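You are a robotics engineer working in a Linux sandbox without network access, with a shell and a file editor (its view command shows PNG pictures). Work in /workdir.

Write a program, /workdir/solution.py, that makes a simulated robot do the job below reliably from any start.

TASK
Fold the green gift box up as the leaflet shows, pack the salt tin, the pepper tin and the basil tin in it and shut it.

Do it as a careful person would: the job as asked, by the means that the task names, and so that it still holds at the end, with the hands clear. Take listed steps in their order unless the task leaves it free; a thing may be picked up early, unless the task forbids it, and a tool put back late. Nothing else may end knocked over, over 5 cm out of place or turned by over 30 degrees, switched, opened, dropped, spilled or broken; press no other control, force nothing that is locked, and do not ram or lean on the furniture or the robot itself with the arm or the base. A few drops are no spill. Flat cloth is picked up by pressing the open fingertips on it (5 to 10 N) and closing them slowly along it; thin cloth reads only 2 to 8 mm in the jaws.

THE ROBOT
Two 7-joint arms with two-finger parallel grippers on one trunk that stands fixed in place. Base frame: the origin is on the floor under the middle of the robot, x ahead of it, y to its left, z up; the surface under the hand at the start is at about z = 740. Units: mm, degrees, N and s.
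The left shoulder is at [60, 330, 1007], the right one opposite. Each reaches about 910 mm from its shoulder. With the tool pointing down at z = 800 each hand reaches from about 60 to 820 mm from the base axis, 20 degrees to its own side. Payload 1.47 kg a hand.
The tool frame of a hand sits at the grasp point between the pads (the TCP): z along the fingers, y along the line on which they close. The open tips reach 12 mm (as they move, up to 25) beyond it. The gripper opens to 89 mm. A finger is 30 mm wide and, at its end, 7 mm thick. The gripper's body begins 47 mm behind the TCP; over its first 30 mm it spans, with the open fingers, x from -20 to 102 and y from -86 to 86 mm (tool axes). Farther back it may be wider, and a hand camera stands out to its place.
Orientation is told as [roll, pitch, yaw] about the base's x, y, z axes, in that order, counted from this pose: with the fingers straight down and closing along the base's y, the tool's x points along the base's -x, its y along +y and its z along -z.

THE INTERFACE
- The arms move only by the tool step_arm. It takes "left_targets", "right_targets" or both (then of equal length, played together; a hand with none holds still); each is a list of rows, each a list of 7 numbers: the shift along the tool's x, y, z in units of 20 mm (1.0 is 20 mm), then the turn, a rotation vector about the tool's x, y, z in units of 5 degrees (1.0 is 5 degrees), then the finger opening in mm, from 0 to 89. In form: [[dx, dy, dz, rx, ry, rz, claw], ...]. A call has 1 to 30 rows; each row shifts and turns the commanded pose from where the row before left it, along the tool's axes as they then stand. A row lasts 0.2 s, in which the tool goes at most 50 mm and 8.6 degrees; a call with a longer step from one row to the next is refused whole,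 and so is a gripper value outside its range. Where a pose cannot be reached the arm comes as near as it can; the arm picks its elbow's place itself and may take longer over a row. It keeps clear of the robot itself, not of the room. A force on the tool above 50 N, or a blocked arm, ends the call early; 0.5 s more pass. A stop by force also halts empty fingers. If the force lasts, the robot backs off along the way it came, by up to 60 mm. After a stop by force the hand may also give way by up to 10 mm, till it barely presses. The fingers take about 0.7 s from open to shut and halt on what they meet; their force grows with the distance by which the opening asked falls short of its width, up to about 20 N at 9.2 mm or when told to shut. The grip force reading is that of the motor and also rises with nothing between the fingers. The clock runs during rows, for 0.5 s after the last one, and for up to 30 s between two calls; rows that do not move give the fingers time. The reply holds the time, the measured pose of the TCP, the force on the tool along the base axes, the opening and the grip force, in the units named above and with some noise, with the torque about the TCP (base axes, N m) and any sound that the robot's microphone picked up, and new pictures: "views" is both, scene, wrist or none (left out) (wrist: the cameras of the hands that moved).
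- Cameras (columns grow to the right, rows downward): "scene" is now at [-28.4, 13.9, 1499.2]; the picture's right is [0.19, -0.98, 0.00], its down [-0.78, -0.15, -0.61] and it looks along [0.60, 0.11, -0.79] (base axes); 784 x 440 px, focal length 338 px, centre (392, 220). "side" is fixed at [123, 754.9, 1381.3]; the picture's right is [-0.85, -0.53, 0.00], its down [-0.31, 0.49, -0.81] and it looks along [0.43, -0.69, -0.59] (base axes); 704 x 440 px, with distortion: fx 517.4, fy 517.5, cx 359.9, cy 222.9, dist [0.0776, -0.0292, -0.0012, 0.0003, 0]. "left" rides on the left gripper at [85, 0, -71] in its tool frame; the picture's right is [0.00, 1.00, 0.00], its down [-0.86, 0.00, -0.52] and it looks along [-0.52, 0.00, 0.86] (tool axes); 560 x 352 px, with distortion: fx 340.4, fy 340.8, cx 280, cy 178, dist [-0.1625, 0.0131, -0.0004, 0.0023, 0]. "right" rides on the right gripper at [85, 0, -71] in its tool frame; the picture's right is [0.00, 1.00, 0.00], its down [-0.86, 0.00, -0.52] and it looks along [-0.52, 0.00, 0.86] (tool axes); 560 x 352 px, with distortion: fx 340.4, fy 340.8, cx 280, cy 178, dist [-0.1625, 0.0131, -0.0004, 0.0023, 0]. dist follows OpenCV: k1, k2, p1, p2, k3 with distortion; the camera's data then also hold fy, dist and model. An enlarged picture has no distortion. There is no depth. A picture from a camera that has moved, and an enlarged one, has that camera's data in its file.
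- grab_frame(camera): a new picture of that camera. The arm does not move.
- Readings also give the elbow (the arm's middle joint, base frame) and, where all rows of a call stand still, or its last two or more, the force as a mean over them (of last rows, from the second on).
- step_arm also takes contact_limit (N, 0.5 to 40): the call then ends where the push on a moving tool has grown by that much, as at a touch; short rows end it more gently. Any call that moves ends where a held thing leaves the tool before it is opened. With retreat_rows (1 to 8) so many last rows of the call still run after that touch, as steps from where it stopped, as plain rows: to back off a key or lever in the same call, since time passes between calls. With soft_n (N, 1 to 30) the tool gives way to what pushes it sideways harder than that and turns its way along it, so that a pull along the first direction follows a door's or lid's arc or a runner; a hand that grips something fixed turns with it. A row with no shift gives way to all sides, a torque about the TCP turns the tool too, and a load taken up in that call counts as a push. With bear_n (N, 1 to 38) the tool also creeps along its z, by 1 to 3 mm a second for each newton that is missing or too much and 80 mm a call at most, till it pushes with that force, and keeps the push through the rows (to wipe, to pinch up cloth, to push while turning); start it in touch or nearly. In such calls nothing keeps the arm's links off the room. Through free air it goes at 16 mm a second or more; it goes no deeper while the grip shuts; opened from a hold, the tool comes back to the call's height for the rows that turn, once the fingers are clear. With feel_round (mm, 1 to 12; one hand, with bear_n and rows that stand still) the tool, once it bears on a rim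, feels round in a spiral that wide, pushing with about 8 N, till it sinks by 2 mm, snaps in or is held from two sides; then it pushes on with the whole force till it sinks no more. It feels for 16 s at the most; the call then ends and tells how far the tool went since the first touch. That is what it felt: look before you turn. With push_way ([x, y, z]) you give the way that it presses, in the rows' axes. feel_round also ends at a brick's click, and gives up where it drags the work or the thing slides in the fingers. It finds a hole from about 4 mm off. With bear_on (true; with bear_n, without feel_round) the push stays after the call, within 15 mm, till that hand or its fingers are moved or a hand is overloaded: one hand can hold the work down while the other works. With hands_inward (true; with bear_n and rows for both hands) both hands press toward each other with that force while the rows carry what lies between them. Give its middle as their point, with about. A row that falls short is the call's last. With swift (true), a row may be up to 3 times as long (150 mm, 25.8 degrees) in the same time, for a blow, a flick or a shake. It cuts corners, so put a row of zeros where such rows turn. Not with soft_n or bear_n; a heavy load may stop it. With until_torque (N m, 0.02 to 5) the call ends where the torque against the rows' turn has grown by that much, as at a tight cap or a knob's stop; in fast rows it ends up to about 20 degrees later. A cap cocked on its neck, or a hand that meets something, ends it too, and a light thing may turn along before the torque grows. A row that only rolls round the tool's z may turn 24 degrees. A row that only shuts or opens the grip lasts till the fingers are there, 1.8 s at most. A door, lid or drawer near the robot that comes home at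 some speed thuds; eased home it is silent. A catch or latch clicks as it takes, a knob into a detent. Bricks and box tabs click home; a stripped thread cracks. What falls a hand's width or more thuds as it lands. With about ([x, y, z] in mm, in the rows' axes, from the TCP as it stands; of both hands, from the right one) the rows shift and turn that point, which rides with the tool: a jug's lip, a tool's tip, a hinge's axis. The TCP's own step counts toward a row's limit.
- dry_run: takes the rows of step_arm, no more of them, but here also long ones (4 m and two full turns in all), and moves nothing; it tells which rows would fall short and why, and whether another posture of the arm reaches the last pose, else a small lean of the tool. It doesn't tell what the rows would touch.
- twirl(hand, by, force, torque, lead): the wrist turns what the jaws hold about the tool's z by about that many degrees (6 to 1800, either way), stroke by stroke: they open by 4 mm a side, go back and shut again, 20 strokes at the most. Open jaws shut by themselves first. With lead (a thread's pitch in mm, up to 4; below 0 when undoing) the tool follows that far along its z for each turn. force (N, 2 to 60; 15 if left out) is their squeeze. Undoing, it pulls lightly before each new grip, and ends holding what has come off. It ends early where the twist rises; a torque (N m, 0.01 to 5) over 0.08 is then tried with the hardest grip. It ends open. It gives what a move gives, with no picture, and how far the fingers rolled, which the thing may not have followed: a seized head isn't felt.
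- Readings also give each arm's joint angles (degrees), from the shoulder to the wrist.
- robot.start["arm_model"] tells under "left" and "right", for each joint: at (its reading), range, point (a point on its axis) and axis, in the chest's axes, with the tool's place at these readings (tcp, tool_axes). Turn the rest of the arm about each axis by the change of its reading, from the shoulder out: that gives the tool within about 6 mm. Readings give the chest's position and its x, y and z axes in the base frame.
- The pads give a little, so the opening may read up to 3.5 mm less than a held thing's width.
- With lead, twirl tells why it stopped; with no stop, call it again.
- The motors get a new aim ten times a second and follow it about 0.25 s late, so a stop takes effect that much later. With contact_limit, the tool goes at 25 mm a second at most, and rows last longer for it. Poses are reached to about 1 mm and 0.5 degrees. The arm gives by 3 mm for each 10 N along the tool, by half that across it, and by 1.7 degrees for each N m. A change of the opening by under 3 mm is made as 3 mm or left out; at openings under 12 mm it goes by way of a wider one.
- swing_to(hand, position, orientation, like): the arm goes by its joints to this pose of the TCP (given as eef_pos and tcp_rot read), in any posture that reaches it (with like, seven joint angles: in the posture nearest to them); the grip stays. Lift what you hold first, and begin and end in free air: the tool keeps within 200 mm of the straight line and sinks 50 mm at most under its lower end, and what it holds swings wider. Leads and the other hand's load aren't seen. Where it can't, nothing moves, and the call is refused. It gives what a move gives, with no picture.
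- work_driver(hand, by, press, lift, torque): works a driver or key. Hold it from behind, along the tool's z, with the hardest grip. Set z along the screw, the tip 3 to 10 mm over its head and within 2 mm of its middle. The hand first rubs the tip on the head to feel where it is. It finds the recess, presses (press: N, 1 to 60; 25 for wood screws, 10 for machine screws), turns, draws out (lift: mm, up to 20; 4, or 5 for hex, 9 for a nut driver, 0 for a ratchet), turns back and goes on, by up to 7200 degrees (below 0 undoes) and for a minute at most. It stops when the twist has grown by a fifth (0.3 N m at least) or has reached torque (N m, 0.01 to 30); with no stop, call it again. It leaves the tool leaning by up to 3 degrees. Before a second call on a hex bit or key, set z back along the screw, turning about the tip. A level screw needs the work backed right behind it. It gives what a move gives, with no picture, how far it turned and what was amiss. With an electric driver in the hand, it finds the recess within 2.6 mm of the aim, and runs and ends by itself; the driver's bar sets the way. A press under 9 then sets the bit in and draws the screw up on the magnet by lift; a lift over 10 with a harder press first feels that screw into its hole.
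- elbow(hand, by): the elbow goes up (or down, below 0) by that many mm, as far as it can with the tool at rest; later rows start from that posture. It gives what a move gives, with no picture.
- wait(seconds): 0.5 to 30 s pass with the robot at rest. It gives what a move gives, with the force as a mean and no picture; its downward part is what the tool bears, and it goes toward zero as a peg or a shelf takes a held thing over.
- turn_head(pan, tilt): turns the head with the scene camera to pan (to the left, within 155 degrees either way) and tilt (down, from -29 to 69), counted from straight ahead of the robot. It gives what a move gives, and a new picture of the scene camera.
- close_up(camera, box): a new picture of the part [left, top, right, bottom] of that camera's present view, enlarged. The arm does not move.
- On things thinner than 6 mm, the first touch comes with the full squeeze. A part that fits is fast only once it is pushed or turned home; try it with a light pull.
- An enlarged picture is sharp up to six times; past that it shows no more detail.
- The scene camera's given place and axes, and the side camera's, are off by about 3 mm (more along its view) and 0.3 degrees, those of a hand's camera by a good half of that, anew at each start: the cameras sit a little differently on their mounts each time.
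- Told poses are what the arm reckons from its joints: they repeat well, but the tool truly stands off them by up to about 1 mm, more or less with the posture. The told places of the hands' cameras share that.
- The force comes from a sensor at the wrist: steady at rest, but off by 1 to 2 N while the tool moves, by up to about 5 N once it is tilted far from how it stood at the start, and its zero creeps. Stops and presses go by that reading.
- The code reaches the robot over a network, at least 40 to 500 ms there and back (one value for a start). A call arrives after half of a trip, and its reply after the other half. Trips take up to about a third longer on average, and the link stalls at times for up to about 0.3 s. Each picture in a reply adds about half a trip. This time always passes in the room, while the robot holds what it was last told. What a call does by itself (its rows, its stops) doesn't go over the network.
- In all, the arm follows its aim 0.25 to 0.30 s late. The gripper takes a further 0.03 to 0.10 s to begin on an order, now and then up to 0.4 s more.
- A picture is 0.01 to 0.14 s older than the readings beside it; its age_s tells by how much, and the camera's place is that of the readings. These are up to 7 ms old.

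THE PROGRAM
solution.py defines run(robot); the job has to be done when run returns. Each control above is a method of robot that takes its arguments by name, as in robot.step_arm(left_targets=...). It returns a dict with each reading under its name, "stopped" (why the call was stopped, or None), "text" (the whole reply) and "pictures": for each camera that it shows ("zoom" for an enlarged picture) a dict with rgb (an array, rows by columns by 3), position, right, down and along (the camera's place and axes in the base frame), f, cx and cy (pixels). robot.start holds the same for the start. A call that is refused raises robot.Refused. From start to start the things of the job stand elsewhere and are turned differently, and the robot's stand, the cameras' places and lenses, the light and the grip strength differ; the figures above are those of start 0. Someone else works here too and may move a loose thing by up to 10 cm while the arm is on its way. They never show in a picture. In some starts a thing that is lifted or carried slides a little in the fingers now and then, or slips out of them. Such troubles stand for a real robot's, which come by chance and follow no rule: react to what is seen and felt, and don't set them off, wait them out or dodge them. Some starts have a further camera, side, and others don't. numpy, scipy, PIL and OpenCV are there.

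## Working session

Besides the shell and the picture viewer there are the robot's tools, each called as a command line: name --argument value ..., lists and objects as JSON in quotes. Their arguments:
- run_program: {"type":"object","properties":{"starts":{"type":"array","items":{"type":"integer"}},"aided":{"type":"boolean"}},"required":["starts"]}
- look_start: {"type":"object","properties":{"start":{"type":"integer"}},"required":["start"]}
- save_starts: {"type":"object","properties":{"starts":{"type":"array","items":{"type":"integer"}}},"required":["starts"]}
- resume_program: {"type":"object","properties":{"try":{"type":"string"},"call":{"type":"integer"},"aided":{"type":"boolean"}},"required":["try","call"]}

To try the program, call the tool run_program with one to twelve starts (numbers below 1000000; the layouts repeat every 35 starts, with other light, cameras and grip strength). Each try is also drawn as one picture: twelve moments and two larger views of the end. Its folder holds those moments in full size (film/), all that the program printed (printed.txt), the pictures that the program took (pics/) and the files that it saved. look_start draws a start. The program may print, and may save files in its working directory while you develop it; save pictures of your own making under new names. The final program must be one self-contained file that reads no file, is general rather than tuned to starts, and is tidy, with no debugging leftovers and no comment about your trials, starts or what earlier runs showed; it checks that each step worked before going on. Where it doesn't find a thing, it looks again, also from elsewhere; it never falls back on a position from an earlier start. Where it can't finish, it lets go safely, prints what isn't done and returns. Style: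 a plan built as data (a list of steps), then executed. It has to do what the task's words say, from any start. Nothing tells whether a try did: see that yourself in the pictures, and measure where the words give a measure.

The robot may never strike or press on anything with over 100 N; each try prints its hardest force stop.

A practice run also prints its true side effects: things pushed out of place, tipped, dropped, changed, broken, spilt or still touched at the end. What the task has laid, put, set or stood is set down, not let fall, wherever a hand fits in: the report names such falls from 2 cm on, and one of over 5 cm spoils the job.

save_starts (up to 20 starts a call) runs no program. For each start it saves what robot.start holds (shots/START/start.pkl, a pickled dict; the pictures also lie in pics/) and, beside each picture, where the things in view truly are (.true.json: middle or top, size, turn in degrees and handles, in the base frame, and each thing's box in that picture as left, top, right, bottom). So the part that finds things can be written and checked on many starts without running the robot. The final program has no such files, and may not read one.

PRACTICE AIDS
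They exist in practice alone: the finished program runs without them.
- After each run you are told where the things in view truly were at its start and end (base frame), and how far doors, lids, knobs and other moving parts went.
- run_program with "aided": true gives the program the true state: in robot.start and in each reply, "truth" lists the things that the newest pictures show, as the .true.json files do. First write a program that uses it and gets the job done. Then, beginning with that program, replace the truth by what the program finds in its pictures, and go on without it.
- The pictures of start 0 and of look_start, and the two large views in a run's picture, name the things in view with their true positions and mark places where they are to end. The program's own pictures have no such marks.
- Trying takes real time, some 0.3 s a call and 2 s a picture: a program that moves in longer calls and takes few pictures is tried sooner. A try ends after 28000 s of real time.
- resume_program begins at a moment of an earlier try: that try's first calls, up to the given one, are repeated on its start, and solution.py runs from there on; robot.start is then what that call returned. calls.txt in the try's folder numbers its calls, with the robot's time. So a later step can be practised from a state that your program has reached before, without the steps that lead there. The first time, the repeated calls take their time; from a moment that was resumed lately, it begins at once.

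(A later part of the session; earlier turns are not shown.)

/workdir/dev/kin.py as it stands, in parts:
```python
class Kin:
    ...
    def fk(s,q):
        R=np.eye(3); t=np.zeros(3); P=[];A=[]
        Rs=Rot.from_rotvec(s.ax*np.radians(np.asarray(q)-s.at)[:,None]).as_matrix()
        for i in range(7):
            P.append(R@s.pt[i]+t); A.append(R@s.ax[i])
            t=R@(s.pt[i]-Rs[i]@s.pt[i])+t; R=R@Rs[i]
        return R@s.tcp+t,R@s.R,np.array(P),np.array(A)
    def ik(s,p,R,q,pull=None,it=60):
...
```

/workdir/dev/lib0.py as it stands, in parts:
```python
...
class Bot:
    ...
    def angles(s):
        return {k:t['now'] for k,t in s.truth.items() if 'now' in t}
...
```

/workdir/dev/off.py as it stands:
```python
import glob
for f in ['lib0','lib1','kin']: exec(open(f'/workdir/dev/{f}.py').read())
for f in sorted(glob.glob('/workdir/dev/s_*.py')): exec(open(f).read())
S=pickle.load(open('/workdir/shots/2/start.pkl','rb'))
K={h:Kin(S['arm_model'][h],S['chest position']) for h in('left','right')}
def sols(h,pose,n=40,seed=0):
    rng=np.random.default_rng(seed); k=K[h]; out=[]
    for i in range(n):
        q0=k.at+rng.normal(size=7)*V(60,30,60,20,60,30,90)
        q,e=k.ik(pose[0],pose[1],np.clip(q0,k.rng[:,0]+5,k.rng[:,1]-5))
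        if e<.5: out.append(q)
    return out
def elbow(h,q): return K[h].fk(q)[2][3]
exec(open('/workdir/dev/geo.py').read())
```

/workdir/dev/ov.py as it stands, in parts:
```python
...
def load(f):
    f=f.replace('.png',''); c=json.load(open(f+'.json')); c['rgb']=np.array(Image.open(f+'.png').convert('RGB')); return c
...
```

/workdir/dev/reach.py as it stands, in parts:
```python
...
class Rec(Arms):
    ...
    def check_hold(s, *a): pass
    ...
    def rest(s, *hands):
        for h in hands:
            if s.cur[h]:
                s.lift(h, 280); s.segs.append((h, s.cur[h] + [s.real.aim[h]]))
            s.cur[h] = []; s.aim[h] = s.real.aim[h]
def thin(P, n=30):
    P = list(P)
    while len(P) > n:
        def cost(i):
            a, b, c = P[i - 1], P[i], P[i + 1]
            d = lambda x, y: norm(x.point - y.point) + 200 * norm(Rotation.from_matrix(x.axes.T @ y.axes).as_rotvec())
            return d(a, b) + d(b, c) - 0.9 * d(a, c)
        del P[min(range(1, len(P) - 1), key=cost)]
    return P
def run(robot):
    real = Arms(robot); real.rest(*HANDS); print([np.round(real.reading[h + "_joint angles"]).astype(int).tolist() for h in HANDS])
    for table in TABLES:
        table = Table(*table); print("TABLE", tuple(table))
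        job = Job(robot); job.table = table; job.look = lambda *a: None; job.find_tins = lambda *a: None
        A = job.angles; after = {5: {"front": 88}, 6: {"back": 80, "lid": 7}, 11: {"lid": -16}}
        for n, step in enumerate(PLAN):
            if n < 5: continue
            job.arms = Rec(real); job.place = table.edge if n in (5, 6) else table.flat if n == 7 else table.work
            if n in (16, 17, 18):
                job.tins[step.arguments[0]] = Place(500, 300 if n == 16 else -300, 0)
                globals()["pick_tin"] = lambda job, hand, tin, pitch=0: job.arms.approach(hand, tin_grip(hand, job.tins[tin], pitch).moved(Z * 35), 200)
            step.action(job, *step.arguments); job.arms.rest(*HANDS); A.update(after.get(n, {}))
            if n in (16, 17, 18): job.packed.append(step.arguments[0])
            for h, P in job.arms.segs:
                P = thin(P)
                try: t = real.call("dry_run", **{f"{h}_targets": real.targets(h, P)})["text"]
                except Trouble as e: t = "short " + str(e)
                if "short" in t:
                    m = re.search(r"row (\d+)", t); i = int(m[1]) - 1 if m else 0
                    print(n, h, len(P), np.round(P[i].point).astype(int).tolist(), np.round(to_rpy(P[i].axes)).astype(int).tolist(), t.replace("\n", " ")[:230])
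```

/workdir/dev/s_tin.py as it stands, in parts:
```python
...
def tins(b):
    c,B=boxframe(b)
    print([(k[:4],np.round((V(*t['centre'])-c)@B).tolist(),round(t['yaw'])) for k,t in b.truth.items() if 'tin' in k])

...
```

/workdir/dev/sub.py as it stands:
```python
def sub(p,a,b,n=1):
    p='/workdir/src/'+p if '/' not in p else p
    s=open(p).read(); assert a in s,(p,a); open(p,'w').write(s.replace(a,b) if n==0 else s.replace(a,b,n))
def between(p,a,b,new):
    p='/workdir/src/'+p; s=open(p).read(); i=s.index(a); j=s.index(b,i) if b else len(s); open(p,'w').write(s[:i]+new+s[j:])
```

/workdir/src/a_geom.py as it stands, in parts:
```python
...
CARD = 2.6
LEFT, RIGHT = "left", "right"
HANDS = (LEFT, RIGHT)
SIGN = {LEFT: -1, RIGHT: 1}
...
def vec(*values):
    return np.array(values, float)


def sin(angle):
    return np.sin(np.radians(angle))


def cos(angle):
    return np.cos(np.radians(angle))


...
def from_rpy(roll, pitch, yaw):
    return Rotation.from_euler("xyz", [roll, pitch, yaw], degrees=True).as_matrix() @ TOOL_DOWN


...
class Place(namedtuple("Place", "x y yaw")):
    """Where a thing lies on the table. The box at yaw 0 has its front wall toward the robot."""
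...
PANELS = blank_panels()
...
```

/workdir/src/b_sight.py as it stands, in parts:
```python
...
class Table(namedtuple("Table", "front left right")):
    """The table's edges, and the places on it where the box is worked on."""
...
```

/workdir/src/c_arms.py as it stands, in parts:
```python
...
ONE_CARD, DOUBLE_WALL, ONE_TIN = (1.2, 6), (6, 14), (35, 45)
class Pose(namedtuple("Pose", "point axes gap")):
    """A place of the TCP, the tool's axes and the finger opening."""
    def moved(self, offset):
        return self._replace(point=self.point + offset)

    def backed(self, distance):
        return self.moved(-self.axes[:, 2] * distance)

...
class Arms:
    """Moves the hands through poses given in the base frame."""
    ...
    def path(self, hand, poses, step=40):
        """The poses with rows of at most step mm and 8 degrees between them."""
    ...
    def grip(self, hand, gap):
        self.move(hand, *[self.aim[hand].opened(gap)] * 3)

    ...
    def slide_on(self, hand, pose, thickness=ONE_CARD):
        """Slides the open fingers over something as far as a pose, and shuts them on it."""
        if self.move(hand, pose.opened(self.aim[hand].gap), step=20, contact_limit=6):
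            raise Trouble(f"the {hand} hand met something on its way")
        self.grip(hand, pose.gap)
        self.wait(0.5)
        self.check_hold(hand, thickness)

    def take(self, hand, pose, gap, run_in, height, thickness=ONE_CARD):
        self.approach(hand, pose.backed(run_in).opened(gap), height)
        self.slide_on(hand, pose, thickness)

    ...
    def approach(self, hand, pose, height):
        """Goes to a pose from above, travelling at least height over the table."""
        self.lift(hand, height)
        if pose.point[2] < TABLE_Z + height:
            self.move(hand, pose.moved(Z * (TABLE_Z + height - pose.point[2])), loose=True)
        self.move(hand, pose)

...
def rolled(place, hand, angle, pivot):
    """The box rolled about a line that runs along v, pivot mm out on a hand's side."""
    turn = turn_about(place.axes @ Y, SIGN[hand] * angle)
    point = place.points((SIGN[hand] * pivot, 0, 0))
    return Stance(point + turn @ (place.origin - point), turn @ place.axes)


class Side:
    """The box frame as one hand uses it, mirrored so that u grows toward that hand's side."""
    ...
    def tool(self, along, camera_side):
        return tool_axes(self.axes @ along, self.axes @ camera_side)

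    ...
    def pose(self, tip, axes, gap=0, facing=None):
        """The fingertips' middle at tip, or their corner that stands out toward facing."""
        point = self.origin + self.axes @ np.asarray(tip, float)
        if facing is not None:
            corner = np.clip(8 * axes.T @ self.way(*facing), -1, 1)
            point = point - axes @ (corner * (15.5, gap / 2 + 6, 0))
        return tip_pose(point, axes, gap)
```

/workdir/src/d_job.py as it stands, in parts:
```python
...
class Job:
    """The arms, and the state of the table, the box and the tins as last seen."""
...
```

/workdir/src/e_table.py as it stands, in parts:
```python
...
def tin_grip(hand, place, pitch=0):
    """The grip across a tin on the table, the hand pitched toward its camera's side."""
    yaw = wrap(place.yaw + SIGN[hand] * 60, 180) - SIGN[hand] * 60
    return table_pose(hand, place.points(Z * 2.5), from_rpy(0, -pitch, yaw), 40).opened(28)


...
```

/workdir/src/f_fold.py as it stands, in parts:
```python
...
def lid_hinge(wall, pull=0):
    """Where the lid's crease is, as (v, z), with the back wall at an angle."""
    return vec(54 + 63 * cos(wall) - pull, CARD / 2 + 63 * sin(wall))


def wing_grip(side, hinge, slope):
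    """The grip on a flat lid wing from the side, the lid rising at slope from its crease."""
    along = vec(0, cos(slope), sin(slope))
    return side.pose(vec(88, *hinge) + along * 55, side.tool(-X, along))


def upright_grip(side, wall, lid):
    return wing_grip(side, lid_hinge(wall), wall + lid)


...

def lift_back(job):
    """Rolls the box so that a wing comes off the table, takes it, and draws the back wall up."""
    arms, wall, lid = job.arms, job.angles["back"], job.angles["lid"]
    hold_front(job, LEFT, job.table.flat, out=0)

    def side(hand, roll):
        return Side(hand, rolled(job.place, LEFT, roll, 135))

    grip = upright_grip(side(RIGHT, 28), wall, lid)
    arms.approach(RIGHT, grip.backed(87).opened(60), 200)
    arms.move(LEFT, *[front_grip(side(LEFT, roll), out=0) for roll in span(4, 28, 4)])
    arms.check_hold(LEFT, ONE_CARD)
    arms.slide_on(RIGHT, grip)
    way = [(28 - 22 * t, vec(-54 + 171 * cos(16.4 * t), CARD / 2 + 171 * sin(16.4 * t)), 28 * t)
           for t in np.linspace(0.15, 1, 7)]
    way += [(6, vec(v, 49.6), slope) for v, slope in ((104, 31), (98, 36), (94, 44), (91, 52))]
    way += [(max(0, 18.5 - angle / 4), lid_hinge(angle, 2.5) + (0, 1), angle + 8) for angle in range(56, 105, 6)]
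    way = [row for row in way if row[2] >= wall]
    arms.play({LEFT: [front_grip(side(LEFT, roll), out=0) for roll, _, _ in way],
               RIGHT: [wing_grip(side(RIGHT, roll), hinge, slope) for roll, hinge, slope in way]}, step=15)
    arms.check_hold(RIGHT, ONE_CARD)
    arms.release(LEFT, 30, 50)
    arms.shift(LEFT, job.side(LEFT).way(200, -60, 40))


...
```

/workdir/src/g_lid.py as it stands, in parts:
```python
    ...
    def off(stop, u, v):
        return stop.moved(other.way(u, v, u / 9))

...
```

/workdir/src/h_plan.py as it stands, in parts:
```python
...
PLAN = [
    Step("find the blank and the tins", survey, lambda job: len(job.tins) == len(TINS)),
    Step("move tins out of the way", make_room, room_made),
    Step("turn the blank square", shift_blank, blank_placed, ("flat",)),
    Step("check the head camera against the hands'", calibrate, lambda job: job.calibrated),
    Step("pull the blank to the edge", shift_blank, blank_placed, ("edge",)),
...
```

```bash
cd /workdir; cat dev/kin.py; cat dev/geo.py | head -60; python3 - <<'E'
exec(open('/workdir/dev/off.py').read())
print(S['arm_model']['right'])
for q in ([-94, 107, 60, 144, -29, 34, -146],[-112, 99, 57, 143, -23, 53, -171],[-62, 71, 78, 109, -7, 45, 3],[-106, 44, 123, 125, -36, 84, -100]):
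    f=K['right'].fk(np.array(q,float)); print(q, np.round(f[0]), [np.round(p).tolist() for p in f[2]])
E
```

```text
class Kin:
    def __init__(s,m,chest):
        s.at=np.array(m['at'],float); s.rng=np.array(m['range'],float)
        s.pt=np.array(m['point'],float)+np.array(chest); s.ax=np.array(m['axis'],float); s.ax/=np.linalg.norm(s.ax,axis=1)[:,None]
        s.tcp=np.array(m['tcp'],float)+np.array(chest); s.R=np.array(m['tool_axes'],float).T
        u,_,vt=np.linalg.svd(s.R); s.R=u@vt
    def fk(s,q):
        R=np.eye(3); t=np.zeros(3); P=[];A=[]
        Rs=Rot.from_rotvec(s.ax*np.radians(np.asarray(q)-s.at)[:,None]).as_matrix()
        for i in range(7):
            P.append(R@s.pt[i]+t); A.append(R@s.ax[i])
            t=R@(s.pt[i]-Rs[i]@s.pt[i])+t; R=R@Rs[i]
        return R@s.tcp+t,R@s.R,np.array(P),np.array(A)
    def ik(s,p,R,q,pull=None,it=60):
        q=np.array(q,float)
        for k in range(it):
            t,Q,P,A=s.fk(q)
            e=np.r_[(p-t)/200,Rot.from_matrix(R@Q.T).as_rotvec()]
            J=np.c_[np.cross(A,t-P)/200,A].T
            Ji=J.T@np.linalg.inv(J@J.T+1e-3*np.eye(6))
            d=Ji@e
            if pull is not None and k<it-10: d+=(np.eye(7)-Ji@J)@np.radians(pull-q)*0.3
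            elif np.linalg.norm(e)<1e-4: break
            d=np.degrees(d); d*=min(1,15/max(1e-9,np.abs(d).max()))
            q=np.clip(q+d,s.rng[:,0]+3,s.rng[:,1]-3)
        t,Q,P,A=s.fk(q)
        return q,np.linalg.norm(p-t)+200*np.linalg.norm(Rot.from_matrix(R@Q.T).as_rotvec())
import cv2
def mir(p): return [(-u,v) for u,v in p[::-1]]
def sym(p): return p+mir(p)
# name: (parent, hinge point, hinge axis, outline)
PAN={'base':(None,None,None,sym([(88,-54),(88,54)])),
 'fw':('base',(0,-54),(-1,0),sym([(85,-116.5),(85,-54)])),
 'bw':('base',(0,54),(1,0),sym([(85,54),(85,117)])),
 'l':('bw',(0,117),(1,0),sym([(77,117),(77,222)])),
 'tf':('l',(0,222),(1,0),sym([(72,222),(72,258),(66,272),(52,278)]))}
for k,s in(('r',1),('l',-1)):
    M=lambda p:[(s*u,v) for u,v in p]
    PAN[k+'fe']=('fw',(85*s,0),(0,-s),M([(85,-56.5),(134.5,-56.5),(134.5,-98.5),(109,-112.5),(85,-114)]))
    PAN[k+'be']=('bw',(85*s,0),(0,-s),M([(85,56.5),(134.5,56.5),(134.5,98.5),(109,112.5),(85,114)]))
    PAN[k+'ow']=('base',(88.3*s,0),(0,-s),M([(88.3,-55),(151.3,-55),(151.3,55),(88.3,55)]))
    PAN[k+'wt']=(k+'ow',(151.3*s,0),(0,-s),M([(151.3,-55),(158.2,-55),(158.2,55),(151.3,55)]))
    PAN[k+'iw']=(k+'wt',(158.2*s,0),(0,-s),M([(158.2,-51),(219.5,-48),(219.5,48),(158.2,51)]))
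    PAN[k+'lw']=('l',(77*s,0),(0,-s),M([(77,120),(88,122),(100,129),(112,140),(130,164),(130,196),(77,215)]))
def fill(poly,d=3):
    P=np.array(poly,np.float32); lo,hi=P.min(0),P.max(0)
    G=[(u,v) for u in np.arange(lo[0],hi[0],d) for v in np.arange(lo[1],hi[1],d) if cv2.pointPolygonTest(P,(float(u),float(v)),False)>=0]
    for a,b in zip(P,np.roll(P,1,0)): G+=list(np.linspace(a,b,int(np.linalg.norm(b-a)/d)+2))
    return np.c_[np.array(G),np.full(len(G),1.3)]
PTS={k:fill(v[3]) for k,v in PAN.items()}
def place(A):
    T={}
    for k,(par,hp,ax,_) in PAN.items():
        if par is None: T[k]=(np.eye(3),np.zeros(3)); continue
        Q=rot([*ax,0],A.get(k,0)); p=V(*hp,1.3); R,t=T[par]; T[k]=(R@Q,R@(p-Q@p)+t)
    return T
def parts(g):
    e=24.6-ext(g); w=g/2; B={}
    for s in(1,-1):
        y=lambda a,b:tuple(sorted((s*a,s*b)))
        B['tip%d'%s]=((-16,16),y(w,w+6.5),(e,e+40)); B['kn%d'%s]=((-16,16),y(w+2,w+17),(e+40,e+55)); B['link%d'%s]=((-12,12),y(w*.5+5,50+.4*g),(55,78))
    B.update(body=((-22,22),(-52,52),(72,105)),body2=((-37,37),(-52,52),(105,175)),cam=((68,102),(-17,17),(78,112)),brk=((22,85),(-8,8),(100,125)),bump=((-55,-20),(-25,25),(105,145)),wrist=((-45,45),(-45,45),(175,300)))
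    return B
def clear(pose,cB,A,skip=()):
    p,R,g=pose; c,B=cB; T=place(A); out=[]
    for k,(Q,t) in T.items():
        L=((PTS[k]@Q.T+t)@B.T+c-p)@R; L[:,2]=24.6-L[:,2]
        for n,bx in parts(g).items():
            if (k,n[:3]) in skip or k in skip: continue
            bx=np.array(bx); d=np.maximum(bx[:,0]-L,L-bx[:,1]); d=np.linalg.norm(np.maximum(d,0),axis=1)+np.minimum(d.max(1),0)
            out.append((round(float(d.min())-1.3),k,n))
    for n,bx in parts(g).items():
        C=np.array([(x,y,24.6-s) for x in bx[0] for y in bx[1] for s in bx[2]]); out.append((round((C@R.T+p)[:,2].min()-740),'table',n))
    return sorted(out)
{'at': [80.54, -30.25, -48.8, 124.63, -22.87, 77.36, -138.82], 'range': [[-175.0, 175.0], [-116.0, 118.0], [-175.0, 175.0], [-3.0, 181.0], [-175.0, 175.0], [-95.0, 178.0], [-175.0, 175.0]], 'point': [[60.0, -330.0, 0.0], [60.0, -330.0, 0.0], [35.8, -475.6, 253.1], [79.6, -452.6, 270.5], [362.8, -245.0, 265.6], [362.8, -245.0, 265.6], [420.1, -194.9, 168.7]], 'axis': [[0.0, 0.0, 1.0], [-0.9864, 0.1643, 0.0], [-0.0828, -0.4969, 0.8639], [-0.5429, 0.7494, 0.379], [0.7347, 0.6425, -0.2179], [-0.6584, 0.7527, -0.0003], [0.0009, 0.0004, -1.0]], 'slides': [False, False, False, False, False, False, False], 'tcp': [420.2, -194.8, 18.9], 'tool_axes': [[-1.0, 0.0, -0.0009], [0.0, 1.0, 0.0004], [0.0009, 0.0004, -1.0]]}
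[-94, 107, 60, 144, -29, 34, -146] [ 411. -116.  833.] [[60.0, -330.0, 1007.0], [60.0, -330.0, 1007.0], [40.0, -609.0, 921.0], [86.0, -605.0, 896.0], [333.0, -361.0, 838.0], [333.0, -361.0, 838.0], [409.0, -265.0, 832.0]]
[-112, 99, 57, 143, -23, 53, -171] [ 373. -220.  807.] [[60.0, -330.0, 1007.0], [60.0, -330.0, 1007.0], [-48.0, -598.0, 961.0], [-6.0, -611.0, 933.0], [295.0, -466.0, 824.0], [295.0, -466.0, 824.0], [370.0, -370.0, 806.0]]
[-62, 71, 78, 109, -7, 45, 3] [ 607. -161.  902.] [[60.0, -330.0, 1007.0], [60.0, -330.0, 1007.0], [190.0, -575.0, 1102.0], [237.0, -554.0, 1092.0], [533.0, -382.0, 1011.0], [533.0, -382.0, 1011.0], [608.0, -294.0, 970.0]]
[-106, 44, 123, 125, -36, 84, -100] [ 441. -344. 1018.] [[60.0, -330.0, 1007.0], [60.0, -330.0, 1007.0], [4.0, -526.0, 1218.0], [52.0, -518.0, 1238.0], [374.0, -382.0, 1265.0], [374.0, -382.0, 1265.0], [440.0, -344.0, 1168.0]]
```

View /workdir/runs/065_start5/film.png

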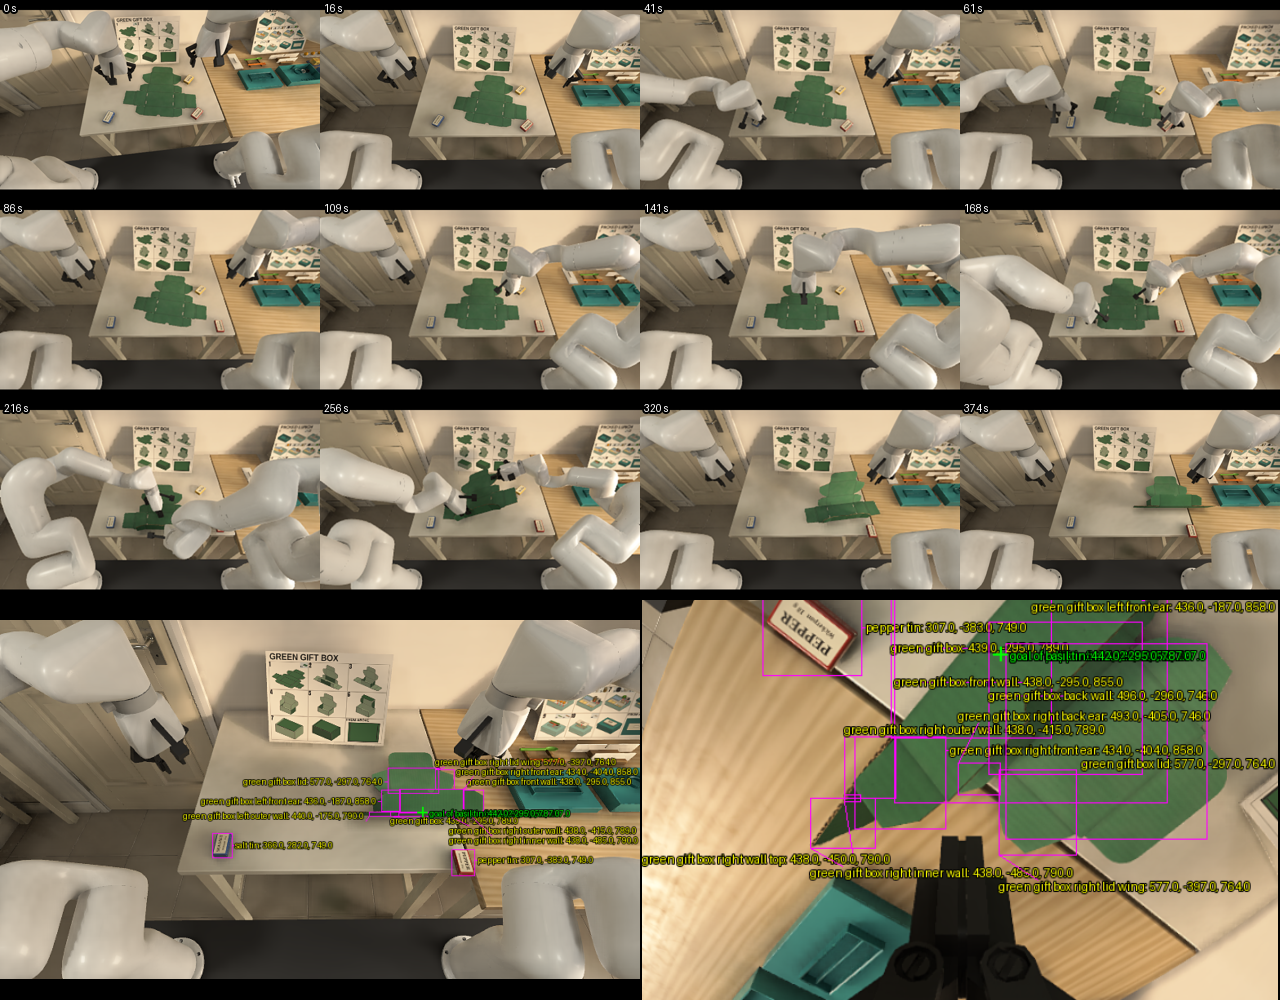

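```bash
cd /workdir; cat > dev/k2.py <<'E'
import glob, pickle, numpy as np
from scipy.spatial.transform import Rotation as Rot
exec("".join(open(f).read() for f in sorted(glob.glob("/workdir/src/*.py"))))
exec(open('/workdir/dev/kin.py').read())
S=pickle.load(open('/workdir/shots/2/start.pkl','rb'))
K={h:Kin(S['arm_model'][h],S['chest position']) for h in('left','right')}
def follow(h,q,poses,show=True):
    for p in poses:
        q,e=K[h].ik(p.point,p.axes,q); P=K[h].fk(q)[2]
        if show: print(np.round(q).astype(int).tolist(),'elbow',np.round(P[3]).astype(int).tolist(),'wrist',np.round(P[4]).astype(int).tolist(),round(e,1))
    return q
E
python3 - <<'E'
exec(open('/workdir/dev/k2.py').read())
pl=Place(438,-3,0)
def side(roll): return Side(RIGHT, rolled(pl, LEFT, roll, 135))
way = [(28 - 22 * t, vec(-54 + 171 * cos(16.4 * t), CARD / 2 + 171 * sin(16.4 * t)), 28 * t) for t in np.linspace(0.15, 1, 7)]
way += [(6, vec(v, 49.6), slope) for v, slope in ((104, 31), (98, 36), (94, 44), (91, 52))]
way += [(max(0, 18.5 - angle / 4), lid_hinge(angle, 2.5) + (0, 1), angle + 8) for angle in range(56, 105, 6)]
P=[wing_grip(side(r),h,s) for r,h,s in way]+[upright_grip(Side(RIGHT,pl),w,6) for w in range(110,150,6)]
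q=follow(RIGHT,[-51,73,73,109,-8,34,3],P[::2])
print('old branch')
q=follow(RIGHT,[105,-45,-95,130,-45,65,-90],[Pose(vec(440,-340,1020),from_rpy(0,0,-50),0)]+[P[0].backed(87).moved(Z*60)]+P[::2])
E
head -c 1500 runs/035_start2/printed.txt
```

```text
[-53, 77, 74, 109, -9, 35, -2] elbow [276, -528, 1058] wrist [534, -313, 956] 0.0
[-55, 85, 76, 108, -11, 36, -13] elbow [269, -541, 1019] wrist [531, -326, 929] 0.0
[-58, 93, 77, 108, -12, 38, -23] elbow [258, -550, 980] wrist [527, -339, 902] 0.0
[-61, 101, 78, 108, -14, 41, -34] elbow [243, -555, 941] wrist [521, -351, 874] 0.0
[-64, 102, 78, 112, -17, 39, -39] elbow [231, -563, 937] wrist [505, -351, 877] 0.0
[-67, 104, 79, 117, -23, 39, -50] elbow [216, -570, 926] wrist [487, -350, 882] 0.0
[-73, 110, 78, 121, -29, 40, -65] elbow [188, -575, 896] wrist [462, -356, 869] 0.0
[-79, 115, 75, 125, -32, 42, -78] elbow [160, -575, 871] wrist [439, -362, 851] 0.0
[-83, 115, 73, 130, -34, 41, -88] elbow [140, -581, 869] wrist [414, -362, 852] 0.0
[-88, 115, 69, 135, -37, 40, -100] elbow [119, -585, 866] wrist [390, -362, 849] 0.0
[-91, 115, 66, 138, -38, 40, -110] elbow [102, -587, 864] wrist [371, -362, 842] 0.0
[-95, 115, 62, 140, -41, 40, -123] elbow [82, -588, 861] wrist [349, -362, 832] 0.0
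[-99, 115, 57, 142, -43, 40, -137] elbow [63, -587, 857] wrist [330, -362, 818] 0.0
[-102, 115, 53, 143, -44, 41, -152] elbow [49, -585, 854] wrist [315, -362, 802] 0.0
old branch
[76, -45, -57, 125, -37, 85, -98] elbow [56, -523, 1234] wrist [375, -380, 1267] 0.0
[125, -44, -116, 106, 33, 55, -24] elbow [226, -483, 1201] wrist [538, -380, 1078] 0.0
[138, -55, -121, 107, 33, 40, -30] elbow [281, -468, 1151] wrist [541, -298, 988] 0.0
[134, -62, -118, 107, 33, 41, -41] elbow [282, -491, 1123] wrist [541, -315, 964] 0.0
[131, -69, -116, 107, 31, 42, -52] elbow [280, -511, 1092] wrist [538, -331, 938] 0.0
[128, -75, -115, 107, 30, 45, -62] elbow [274, -530, 1060] wrist [534, -347, 909] 0.0
[124, -75, -113, 111, 28, 42, -70] elbow [263, -540, 1061] wrist [517, -347, 915] 0.0
[120, -77, -110, 117, 25, 39, -83] elbow [249, -555, 1057] wrist [498, -346, 923] 0.0
[114, -82, -108, 122, 19, 37, -99] elbow [227, -575, 1032] wrist [472, -354, 912] 0.0
[110, -87, -109, 126, 15, 37, -111] elbow [205, -590, 1007] wrist [448, -362, 894] 0.0
[105, -88, -109, 132, 11, 35, -121] elbow [185, -600, 998] wrist [422, -362, 894] 0.0
[101, -90, -110, 137, 6, 33, -131] elbow [165, -608, 987] wrist [396, -362, 889] 0.0
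[98, -92, -112, 140, 2, 32, -139] elbow [149, -612, 976] wrist [377, -362, 880] 0.0
[95, -94, -115, 143, -4, 31, -150] elbow [130, -616, 962] wrist [354, -362, 866] 0.0
[92, -97, -119, 145, -10, 31, -161] elbow [114, -617, 947] wrist [335, -362, 849] 0.0
[89, -99, -123, 145, -16, 32, -172] elbow [99, -615, 931] wrist [320, -362, 828] 0.0
fw=90 lfe=-24 rfe=-24 @432,-3,-91,0
     q [66, -37, -53, 126, -29, 80, -105]
     q [66, -37, -53, 126, -29, 80, -105]
[16] grasp l tip=[46, -55, 32] F=[0.0, 0.1, -0.2] g=3 o=0|fw=88 lfe=-24 rfe=-24 @429,-1,-91,0
     q [55, 4, -28, 141, 55, 32, -109]
[21] wing r tip=[89, 172, 2] F=[0.3, -0.5, -0.3] g=3 o=1|fw=88 lbe=2 lfe=-24 liw=6 low=12 lwt=7 rfe=-24 @490,16,-90,28
     q [148, -56, -128, 93, 30, 45, -20]
[22] [  6. 110.  50.  28.] r tip=[79, 159, 100] F=[0.3, -1.9, 0.4] g=3 o=1|bw=5 fw=103 lfe=-24 liw=6 low=2 l=8 rfe=-24 @489,2,-90,16
[23] [  6. 104.  50.  31.] r tip=[81, 153, 102] F=[1.4, 1.7, 1.3] g=3 o=3|bw=6 fw=103 lfe=-24 liw=6 low=3 l=9 rfe=-24 @485,2,-90,16
[24] [ 6. 98. 50. 36.] r tip=[81, 146, 108] F=[1.1, 3.8, 1.8] g=3 o=5|bw=10 fw=104 lfe=-24 liw=6 low=4 l=11 rfe=-24 @483,2,-91,16
[25] [ 6. 94. 50. 44.] r tip=[80, 138, 114] F=[1.3, 4.9, 2.7] g=3 o=7|bw=14 fw=104 lfe=-24 low=4 l=16 rfe=-24 @481,2,-91,15
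[26] [ 6. 91. 50. 52.] r tip=[80, 130, 119] F=[2.0, 5.8, 3.8] g=3 o=8|bw=15 fw=104 lfe=-24 low=5 l=23 rfe=-24 @480,2,-91,15
[27] [ 0. 62. 64. 88.] r tip=[90, 66, 120] F=[2.5, 2.1, 1.3] g=3 o=6|bw=75 fw=90 lfe=-24 l=12 rfe=-24 @487,-1,-91,1
[28] [  0.  37.  63. 112.] r tip=[89, 18, 116] F=[2.0, 1.6, 1.6] g=3 o=4|bw=101 fw=89 lfe=-24 l=10 rfe=-24 @488,-1,-90,1
[30] alone r tip=[88, 17, 116] F=[0.2, -0.3, 1.3] g=3 o=0|bw=96 fw=89 lfe=-24 l=16 rfe=-24 rlw=-3 row=2 @484,5,-93,2
[31] top r tip=[87, -42, 75] F=[0.5, -1.4, 6.5] g=3 o=0|bw=136 fw=89 lfe=-24 l=11 rfe=-24 
```

```bash
cd /workdir; cat >> dev/k2.py <<'E'
def swivel(h,q,pose,dirn,n=60,step=3):
    out=[]; k=K[h]; prev=None
    for i in range(n):
        t,Q,P,A=k.fk(q); J=np.c_[np.cross(A,t-P)/200,A].T
        nv=np.linalg.svd(J)[2][-1]
        if prev is None:
            dz=k.fk(q+nv)[2][3][2]-P[3][2]; nv=nv*np.sign(dz)*dirn
        elif nv@prev<0: nv=-nv
        prev=nv; q2,e=k.ik(pose.point,pose.axes,q+nv*step)
        if e>.5: break
        q=q2; out.append(q)
    return out
def show(h,q):
    P=K[h].fk(q)[2]; print(np.round(q).astype(int).tolist(),'elbow',np.round(P[3]).astype(int).tolist(),'wrist',np.round(P[4]).astype(int).tolist())
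E
python3 - <<'E'
exec(open('/workdir/dev/k2.py').read())
for pl in (Place(438,-3,0),Place(490,50,0),Place(490,-50,0)):
  for w in (104,142):
    p=upright_grip(Side(RIGHT,pl),w,6); print(pl,w)
    q,e=K[RIGHT].ik(p.point,p.axes,[-86,104,68,139,-21,33,-118])
    for x in swivel(RIGHT,q,p,1,60,4)[::8]: show(RIGHT,x)
E
```

```text
Place(x=438, y=-3, yaw=0) 104
[-84, 102, 69, 137, -17, 34, -119] elbow [137, -606, 926] wrist [383, -362, 865]
[-80, 90, 69, 138, 7, 33, -136] elbow [161, -609, 988] wrist [389, -362, 887]
[-74, 77, 69, 136, 30, 37, -153] elbow [185, -596, 1053] wrist [402, -362, 905]
[-67, 62, 63, 134, 50, 47, -166] elbow [210, -560, 1122] wrist [416, -362, 917]
[-61, 54, 58, 133, 59, 54, -172] elbow [222, -530, 1156] wrist [422, -362, 921]
[-61, 54, 58, 133, 59, 54, -172] elbow [222, -530, 1156] wrist [422, -362, 921]
[-61, 54, 58, 133, 59, 54, -172] elbow [222, -530, 1156] wrist [422, -362, 921]
[-61, 54, 58, 133, 59, 54, -172] elbow [222, -530, 1156] wrist [422, -362, 921]
Place(x=438, y=-3, yaw=0) 142
[-97, 109, 56, 144, -34, 36, -154] elbow [72, -601, 885] wrist [320, -362, 817]
[-89, 97, 58, 145, -11, 31, -170] elbow [107, -617, 943] wrist [325, -362, 838]
[-89, 96, 59, 145, -9, 31, -172] elbow [111, -617, 949] wrist [326, -362, 840]
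[-89, 96, 59, 145, -9, 31, -172] elbow [111, -617, 949] wrist [326, -362, 840]
[-89, 96, 59, 145, -9, 31, -172] elbow [111, -617, 949] wrist [326, -362, 840]
[-89, 96, 59, 145, -9, 31, -172] elbow [111, -617, 949] wrist [326, -362, 840]
[-89, 96, 59, 145, -9, 31, -172] elbow [111, -617, 949] wrist [326, -362, 840]
[-89, 96, 59, 145, -9, 31, -172] elbow [111, -617, 949] wrist [326, -362, 840]
Place(x=490, y=50, yaw=0) 104
[-69, 106, 73, 127, -17, 29, -117] elbow [206, -571, 912] wrist [434, -309, 863]
[-66, 94, 73, 127, 7, 28, -134] elbow [226, -574, 969] wrist [440, -309, 885]
[-61, 82, 70, 126, 31, 32, -150] elbow [244, -563, 1029] wrist [452, -309, 903]
[-55, 68, 64, 124, 52, 42, -164] elbow [261, -531, 1095] wrist [465, -309, 916]
[-45, 55, 53, 122, 67, 55, -172] elbow [272, -482, 1151] wrist [474, -309, 921]
[-45, 55, 53, 122, 67, 55, -172] elbow [272, -481, 1151] wrist [474, -309, 921]
[-45, 55, 53, 122, 67, 55, -172] elbow [272, -481, 1151] wrist [474, -309, 921]
[-45, 55, 53, 122, 67, 55, -172] elbow [272, -481, 1151] wrist [474, -309, 921]
Place(x=490, y=50, yaw=0) 142
[-80, 113, 62, 134, -33, 29, -151] elbow [151, -577, 868] wrist [372, -309, 813]
[-74, 102, 64, 136, -9, 25, -168] elbow [181, -588, 921] wrist [376, -309, 835]
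[-73, 100, 64, 136, -4, 25, -172] elbow [186, -589, 932] wrist [378, -309, 840]
[-73, 100, 64, 136, -4, 25, -172] elbow [186, -589, 932] wrist [378, -309, 840]
[-73, 100, 64, 136, -4, 25, -172] elbow [186, -589, 932] wrist [378, -309, 840]
[-73, 100, 64, 136, -4, 25, -172] elbow [186, -589, 932] wrist [378, -309, 840]
[-73, 100, 64, 136, -4, 25, -172] elbow [186, -589, 932] wrist [378, -309, 840]
[-73, 100, 64, 136, -4, 25, -172] elbow [186, -589, 932] wrist [378, -309, 840]
Place(x=490, y=-50, yaw=0) 104
[-82, 103, 73, 125, -14, 44, -118] elbow [148, -603, 927] wrist [435, -409, 865]
[-77, 88, 70, 126, 8, 43, -135] elbow [172, -606, 998] wrist [441, -409, 886]
[-71, 74, 66, 124, 30, 48, -150] elbow [198, -587, 1068] wrist [452, -409, 903]
[-62, 59, 56, 122, 49, 59, -163] elbow [224, -544, 1133] wrist [464, -409, 915]
[-48, 47, 40, 121, 63, 71, -171] elbow [247, -485, 1179] wrist [473, -409, 920]
Place(x=490, y=-50, yaw=0) 142
[-95, 111, 63, 133, -30, 46, -153] elbow [83, -598, 880] wrist [372, -409, 816]
[-88, 97, 63, 134, -8, 41, -169] elbow [116, -616, 949] wrist [377, -409, 837]
[-87, 95, 63, 134, -4, 41, -172] elbow [122, -617, 960] wrist [378, -409, 840]
[-87, 95, 63, 134, -4, 41, -172] elbow [122, -617, 960] wrist [378, -409, 840]
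[-87, 95, 63, 134, -4, 41, -172] elbow [122, -617, 960] wrist [378, -409, 840]
[-87, 95, 63, 134, -4, 41, -172] elbow [122, -617, 960] wrist [378, -409, 840]
[-87, 95, 63, 134, -4, 41, -172] elbow [122, -617, 960] wrist [378, -409, 840]
[-87, 95, 63, 134, -4, 41, -172] elbow [122, -617, 960] wrist [378, -409, 840]
```

```bash
cd /workdir; python3 - <<'E'
import sys; sys.path.insert(0,'dev')
from sub import *
between('f_fold.py','def wing_grip','def lift_back','''def wing_grip(side, hinge, slope, skew):
    """The grip on a flat lid wing from the side, skewed toward the lid's top; the lid rises at slope."""
    along = vec(0, cos(slope), sin(slope))
    return side.pose(vec(88, *hinge) + along * 55, side.tool(-X * cos(skew) - along * sin(skew), along))


def upright_grip(side, wall, lid, skew=30):
    return wing_grip(side, lid_hinge(wall), wall + lid, skew)


def hold_wing(job, hand):
    job.arms.take(hand, upright_grip(job.side(hand), job.angles["back"], job.angles["lid"]), 85, 87, 230)


''')
sub('f_fold.py','grip = upright_grip(side(RIGHT, 28), wall, lid)','grip = upright_grip(side(RIGHT, 28), wall, lid, 0)')
sub('f_fold.py','''RIGHT: [wing_grip(side(RIGHT, roll), hinge, slope) for roll, hinge, slope in way]}, step=15)
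    arms.check_hold(RIGHT, ONE_CARD)
''','''RIGHT: [wing_grip(side(RIGHT, roll), hinge, slope, 0) for roll, hinge, slope in way]}, step=15)
    arms.check_hold(RIGHT, ONE_CARD)
    arms.grip(RIGHT, 13)
    arms.slide_on(RIGHT, upright_grip(job.side(RIGHT), 104, 8))
''')
E
cat > dev/walk.py <<'E'
exec(open('/workdir/dev/k2.py').read())
src=open('/workdir/dev/reach.py').read(); exec(src[:src.index('def thin')])
class Real:
    aim={h:Pose(vec(440,-SIGN[h]*340,1020),from_rpy(0,0,-SIGN[h]*50),0) for h in HANDS}
Q0=np.array([-105,45,123,125,-37,85,-99.])
import sys
def walk(table,steps=range(5,20),verbose=False):
    table=Table(*table); print('TABLE',tuple(table))
    job=Job.__new__(Job); job.__dict__.update(table=table,angles=dict.fromkeys(PANELS,0.),loose=set(),overbend={},latched=set(),tins={},packed=[],calibrated=True)
    job.look=lambda *a:None; job.find_tins=lambda *a:None
    A=job.angles; after={5:{"front":88},6:{"back":80,"lid":7},11:{"lid":-16}}
    for n,step in enumerate(PLAN):
        if n<5: continue
        job.arms=Rec(Real); job.place=table.edge if n in(5,6) else table.flat if n==7 else table.work
        if step.action is pack_tin:
            job.tins[step.arguments[0]]=Place(500,300 if n==16 else -300,0)
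            globals()["pick_tin"]=lambda job,hand,tin,pitch=0: job.arms.approach(hand,tin_grip(hand,job.tins[tin],pitch).moved(Z*35),200)
        step.action(job,*step.arguments); job.arms.rest(*HANDS); A.update(after.get(n,{}))
        if step.action is pack_tin: job.packed.append(step.arguments[0])
        if n not in steps: continue
        for h,P in job.arms.segs:
            a=Arms.__new__(Arms); a.aim=dict(Real.aim); q=Q0.copy(); R=[]
            for p in a.path(h,P):
                q,e=K[h].ik(p.point,p.axes,q,it=25); J=K[h].fk(q)[2]; R.append([*q,J[3][2],J[4][2],e])
                if verbose: print(np.round(R[-1]).astype(int).tolist(),np.round(p.point).astype(int).tolist())
            R=np.array(R); print(n,step.name[:22].ljust(22),h[0],'qmin',np.round(R[:,:7].min(0)).astype(int).tolist(),'qmax',np.round(R[:,:7].max(0)).astype(int).tolist(),'elbow',int(R[:,7].min()),'wrist',int(R[:,8].min()),'err',int(R[:,9].max()))
E
python3 - <<'E'
exec(open('/workdir/dev/walk.py').read())
walk((288,382,-404))
E
```

```text
TABLE (288, 382, -404)
5 fold the front wall up r qmin [-122, -10, 122, 124, -122, 0, -93] qmax [-98, 58, 172, 174, -37, 90, 86] elbow 1195 wrist 977 err 0
5 fold the front wall up l qmin [-105, 16, 54, 105, -36, 44, -99] qmax [-19, 45, 123, 126, 9, 85, -51] elbow 1197 wrist 985 err 0
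6 fold the back wall up  l qmin [-116, -15, 122, 124, -39, 27, -101] qmax [-86, 49, 148, 158, 50, 87, -30] elbow 1225 wrist 1043 err 0
6 fold the back wall up  r qmin [-111, 30, 53, 96, -32, -24, -148] qmax [-42, 96, 126, 168, 29, 87, -17] elbow 959 wrist 877 err 0
7 fold the left ears in  l qmin [-115, -28, 26, 120, -76, -21, -126] qmax [-13, 80, 141, 152, 39, 81, -32] elbow 1044 wrist 883 err 0
7 fold the left ears in  r qmin [-104, 30, 66, 124, -37, 5, -98] qmax [-42, 46, 123, 155, -7, 86, -54] elbow 1231 wrist 987 err 0
8 fold the right ears in r qmin [-115, -27, 26, 121, -78, -21, -128] qmax [-15, 80, 140, 153, 39, 80, -33] elbow 1039 wrist 884 err 0
8 fold the right ears in l qmin [-103, 32, 65, 124, -38, 10, -97] qmax [-40, 47, 122, 145, -7, 86, -54] elbow 1228 wrist 987 err 0
9 fold the right side up r qmin [-105, 43, 71, 125, -107, 26, -155] qmax [-42, 96, 123, 136, -35, 84, -71] elbow 962 wrist 892 err 0
9 fold the right side up l qmin [-103, 32, 65, 124, -38, 9, -97] qmax [-40, 47, 123, 145, -7, 86, -54] elbow 1195 wrist 969 err 0
10 fold the left side up  l qmin [-104, 19, 64, 124, -105, 22, -154] qmax [-30, 95, 129, 142, -38, 89, -70] elbow 965 wrist 891 err 0
10 fold the left side up  r qmin [-106, 43, 75, 115, -35, 28, -99] qmax [-60, 78, 123, 128, -1, 84, -82] elbow 1056 wrist 952 err 0
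11 open the lid wide      r qmin [-104, 42, 67, 92, -37, 25, -98] qmax [-45, 72, 123, 131, 3, 85, -61] elbow 1077 wrist 968 err 0
11 open the lid wide      l qmin [-103, -27, 13, 127, -62, -3, -141] qmax [-2, 45, 132, 146, 5, 80, -95] elbow 1236 wrist 980 err 0
12 latch the right side   r qmin [-103, 19, 64, 124, -104, 22, -143] qmax [-33, 79, 129, 143, -37, 88, -70] elbow 1051 wrist 952 err 0
12 latch the right side   l qmin [-103, -27, 13, 127, -62, -3, -141] qmax [-2, 45, 132, 146, 5, 80, -95] elbow 1236 wrist 980 err 0
13 fold the lid's right w r qmin [-105, 44, 71, 108, -36, 32, -99] qmax [-64, 90, 123, 127, 18, 84, -84] elbow 991 wrist 885 err 0
13 fold the lid's right w l qmin [-112, 17, 61, 67, -31, 70, -104] qmax [-18, 48, 126, 125, -9, 87, -52] elbow 1185 wrist 1140 err 0
14 fold the lid's left wi l qmin [-105, 43, 72, 109, -36, 31, -99] qmax [-63, 91, 123, 127, 18, 84, -84] elbow 988 wrist 885 err 0
14 fold the lid's left wi r qmin [-113, 16, 61, 68, -31, 70, -105] qmax [-20, 47, 126, 126, -7, 87, -53] elbow 1188 wrist 1141 err 0
15 fold the tuck flap     r qmin [-98, -83, -72, 21, -33, -92, -172] qmax [171, 61, 118, 146, 111, 83, -41] elbow 1079 wrist 821 err 710
15 fold the tuck flap     l qmin [-104, 45, 77, 125, -47, 29, -113] qmax [-60, 58, 123, 136, -30, 85, -98] elbow 1152 wrist 994 err 0
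16 pack the salt tin      l qmin [-103, 39, 65, 113, -76, 51, -134] qmax [-15, 52, 124, 141, -38, 86, -93] elbow 1172 wrist 1008 err 0
17 pack the pepper tin    r qmin [-105, 39, 64, 117, -76, 51, -134] qmax [-19, 52, 125, 143, -36, 85, -93] elbow 1175 wrist 1008 err 0
18 pack the basil tin     r qmin [-103, 36, 65, 118, -76, 51, -134] qmax [-20, 52, 124, 141, -38, 86, -95] elbow 1184 wrist 1014 err 0
19 shut the lid           l qmin [-100, -24, 31, 76, -90, 37, -142] qmax [9, 41, 121, 131, 17, 82, 33] elbow 1207 wrist 1045 err 0
19 shut the lid           r qmin [-113, 48, 46, 80, -62, -50, -111] qmax [-35, 80, 123, 172, -5, 96, -39] elbow 1037 wrist 874 err 0
```

```bash
cd /workdir; python3 - <<'E' | head -90
exec(open('/workdir/dev/walk.py').read())
walk((288,382,-404),[15],True)
E
```

```text
TABLE (288, 382, -404)
[-98, 39, 118, 120, -31, 83, -94, 1250, 1265, 0] [457, -309, 1017]
[-90, 33, 111, 116, -26, 81, -91, 1262, 1263, 0] [475, -278, 1014]
[-80, 28, 101, 111, -20, 80, -88, 1270, 1260, 0] [492, -247, 1012]
[-67, 26, 89, 105, -15, 80, -84, 1271, 1256, 0] [510, -216, 1009]
[-53, 28, 79, 99, -13, 81, -78, 1262, 1250, 0] [527, -185, 1006]
[-43, 32, 72, 93, -13, 81, -71, 1247, 1243, 0] [545, -154, 1003]
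[-34, 37, 68, 86, -13, 82, -65, 1230, 1234, 0] [562, -122, 1001]
[-27, 41, 64, 79, -13, 83, -59, 1212, 1225, 0] [580, -91, 998]
[-20, 46, 61, 71, -12, 83, -53, 1192, 1215, 0] [597, -60, 995]
[-21, 46, 61, 76, -13, 79, -53, 1192, 1191, 0] [590, -50, 971]
[-21, 47, 61, 81, -13, 74, -52, 1190, 1166, 0] [583, -40, 946]
[-21, 47, 61, 81, -13, 74, -52, 1190, 1166, 0] [583, -40, 946]
[-21, 47, 61, 81, -13, 74, -52, 1190, 1166, 0] [583, -40, 946]
[-21, 47, 61, 81, -13, 74, -52, 1190, 1166, 0] [583, -40, 946]
[-21, 47, 61, 81, -13, 74, -52, 1190, 1166, 0] [583, -40, 946]
[-27, 41, 64, 92, -14, 64, -53, 1214, 1166, 0] [577, -40, 947]
[-32, 35, 67, 102, -16, 53, -54, 1235, 1160, 0] [572, -40, 948]
[-37, 30, 70, 111, -17, 42, -54, 1253, 1149, 0] [566, -40, 947]
[-41, 24, 72, 119, -19, 31, -54, 1267, 1134, 0] [560, -40, 946]
[-43, 20, 73, 126, -21, 20, -52, 1278, 1117, 0] [557, -40, 944]
[-40, 14, 68, 131, -25, 9, -49, 1286, 1096, 0] [553, -40, 941]
[-21, 8, 47, 135, -33, -3, -41, 1291, 1075, 0] [550, -40, 938]
[57, 8, -32, 140, -23, -16, -46, 1291, 1048, 0] [548, -40, 934]
[73, 13, -44, 144, -8, -28, -57, 1284, 1016, 0] [546, -40, 930]
[76, 20, -46, 146, -2, -40, -59, 1270, 984, 0] [544, -40, 925]
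[77, 28, -46, 146, 3, -51, -59, 1249, 952, 0] [543, -40, 920]
[77, 36, -44, 145, 8, -61, -59, 1220, 919, 0] [542, -40, 914]
[77, 45, -42, 143, 14, -70, -58, 1187, 887, 0] [542, -40, 909]
[76, 53, -41, 139, 21, -77, -58, 1150, 854, 0] [543, -40, 903]
[75, 61, -39, 134, 27, -84, -58, 1113, 822, 0] [544, -40, 897]
[75, 61, -39, 134, 27, -84, -58, 1113, 822, 0] [544, -40, 897]
[76, 52, -41, 140, 20, -77, -57, 1154, 858, 0] [543, -40, 904]
[77, 43, -43, 143, 13, -68, -58, 1194, 895, 0] [542, -40, 910]
[78, 34, -46, 146, 6, -57, -58, 1230, 932, 0] [542, -40, 916]
[78, 24, -47, 146, 0, -45, -59, 1259, 968, 0] [543, -40, 922]
[76, 16, -47, 145, -7, -32, -57, 1279, 1004, 0] [545, -40, 928]
[66, 9, -40, 141, -20, -19, -48, 1290, 1040, 0] [547, -40, 933]
[66, 9, -40, 141, -20, -19, -48, 1290, 1040, 0] [547, -40, 933]
[66, 9, -40, 141, -20, -19, -48, 1290, 1040, 0] [547, -40, 933]
[66, 9, -40, 141, -20, -19, -48, 1290, 1040, 0] [547, -40, 933]
[84, 2, -52, 146, 2, -16, -69, 1299, 1054, 0] [529, -50, 951]
[78, -5, -36, 145, 51, -15, -113, 1303, 1088, 0] [511, -60, 969]
[102, -6, -56, 129, 109, -17, -172, 1301, 1168, 3] [511, -60, 994]
[126, -23, -72, 126, 100, -34, -172, 1284, 1194, 3] [511, -60, 1020]
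[137, -56, -67, 124, 91, -65, -172, 1186, 1222, 53] [502, -95, 1020]
[140, -71, -61, 121, 91, -81, -172, 1126, 1243, 94] [493, -130, 1020]
[143, -80, -56, 117, 93, -92, -172, 1088, 1259, 137] [484, -165, 1020]
[143, -81, -54, 111, 99, -92, -172, 1082, 1276, 207] [475, -200, 1020]
[146, -82, -53, 100, 105, -92, -172, 1079, 1292, 294] [467, -235, 1020]
[151, -81, -51, 83, 111, -92, -172, 1085, 1309, 412] [458, -270, 1020]
[171, -71, -41, 21, 103, -92, -172, 1140, 1289, 669] [449, -305, 1020]
[162, -83, -20, 37, 100, -92, -168, 1091, 1264, 711] [440, -340, 1020]
15 fold the tuck flap     r qmin [-98, -83, -72, 21, -33, -92, -172] qmax [171, 61, 118, 146, 111, 83, -41] elbow 1079 wrist 821 err 710
[-102, 46, 121, 128, -36, 80, -99, 1228, 1247, 0] [443, 308, 1005]
[-99, 48, 119, 130, -35, 74, -100, 1222, 1225, 0] [447, 276, 990]
[-95, 49, 116, 132, -35, 68, -101, 1216, 1202, 0] [450, 244, 975]
[-91, 50, 112, 134, -36, 62, -103, 1209, 1178, 0] [454, 213, 960]
[-85, 51, 107, 135, -36, 56, -105, 1202, 1152, 0] [457, 181, 945]
[-80, 53, 102, 136, -37, 50, -107, 1193, 1126, 0] [461, 149, 930]
[-74, 55, 97, 136, -39, 44, -109, 1181, 1098, 0] [464, 117, 915]
[-67, 57, 91, 135, -40, 39, -112, 1166, 1070, 0] [467, 85, 900]
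[-65, 57, 86, 136, -43, 35, -112, 1162, 1043, 0] [467, 85, 874]
[-63, 58, 81, 136, -45, 32, -113, 1157, 1017, 0] [467, 85, 847]
[-60, 58, 77, 136, -47, 29, -113, 1152, 994, 0] [467, 85, 824]
[-60, 58, 77, 136, -47, 29, -113, 1152, 994, 0] [467, 85, 824]
[-60, 58, 77, 136, -47, 29, -113, 1152, 994, 0] [467, 85, 824]
[-63, 57, 82, 136, -45, 32, -113, 1158, 1019, 0] [467, 85, 849]
[-66, 57, 88, 135, -42, 36, -112, 1165, 1053, 0] [467, 85, 883]
[-68, 57, 94, 134, -38, 41, -112, 1170, 1087, 0] [467, 85, 917]
[-70, 57, 99, 132, -36, 45, -112, 1175, 1121, 0] [467, 85, 952]
[-71, 56, 104, 129, -33, 50, -111, 1180, 1155, 0] [467, 85, 986]
[-71, 56, 108, 126, -31, 54, -110, 1185, 1189, 0] [467, 85, 1020]
[-77, 54, 111, 127, -30, 59, -108, 1195, 1204, 0] [464, 122, 1020]
[-83, 52, 114, 127, -31, 64, -105, 1203, 1219, 0] [460, 158, 1020]
[-88, 51, 117, 127, -31, 68, -103, 1210, 1232, 0] [456, 194, 1020]
[-93, 50, 119, 127, -32, 73, -102, 1216, 1243, 0] [452, 231, 1020]
[-97, 48, 121, 126, -33, 78, -100, 1222, 1253, 0] [448, 267, 1020]
[-101, 47, 122, 126, -35, 82, -99, 1228, 1261, 0] [444, 304, 1020]
[-104, 45, 123, 125, -37, 85, -98, 1234, 1267, 0] [440, 340, 1020]
15 fold the tuck flap     l qmin [-104, 45, 77, 125, -47, 29, -113] qmax [-60, 58, 123, 136, -30, 85, -98] elbow 1152 wrist 994 err 0
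```

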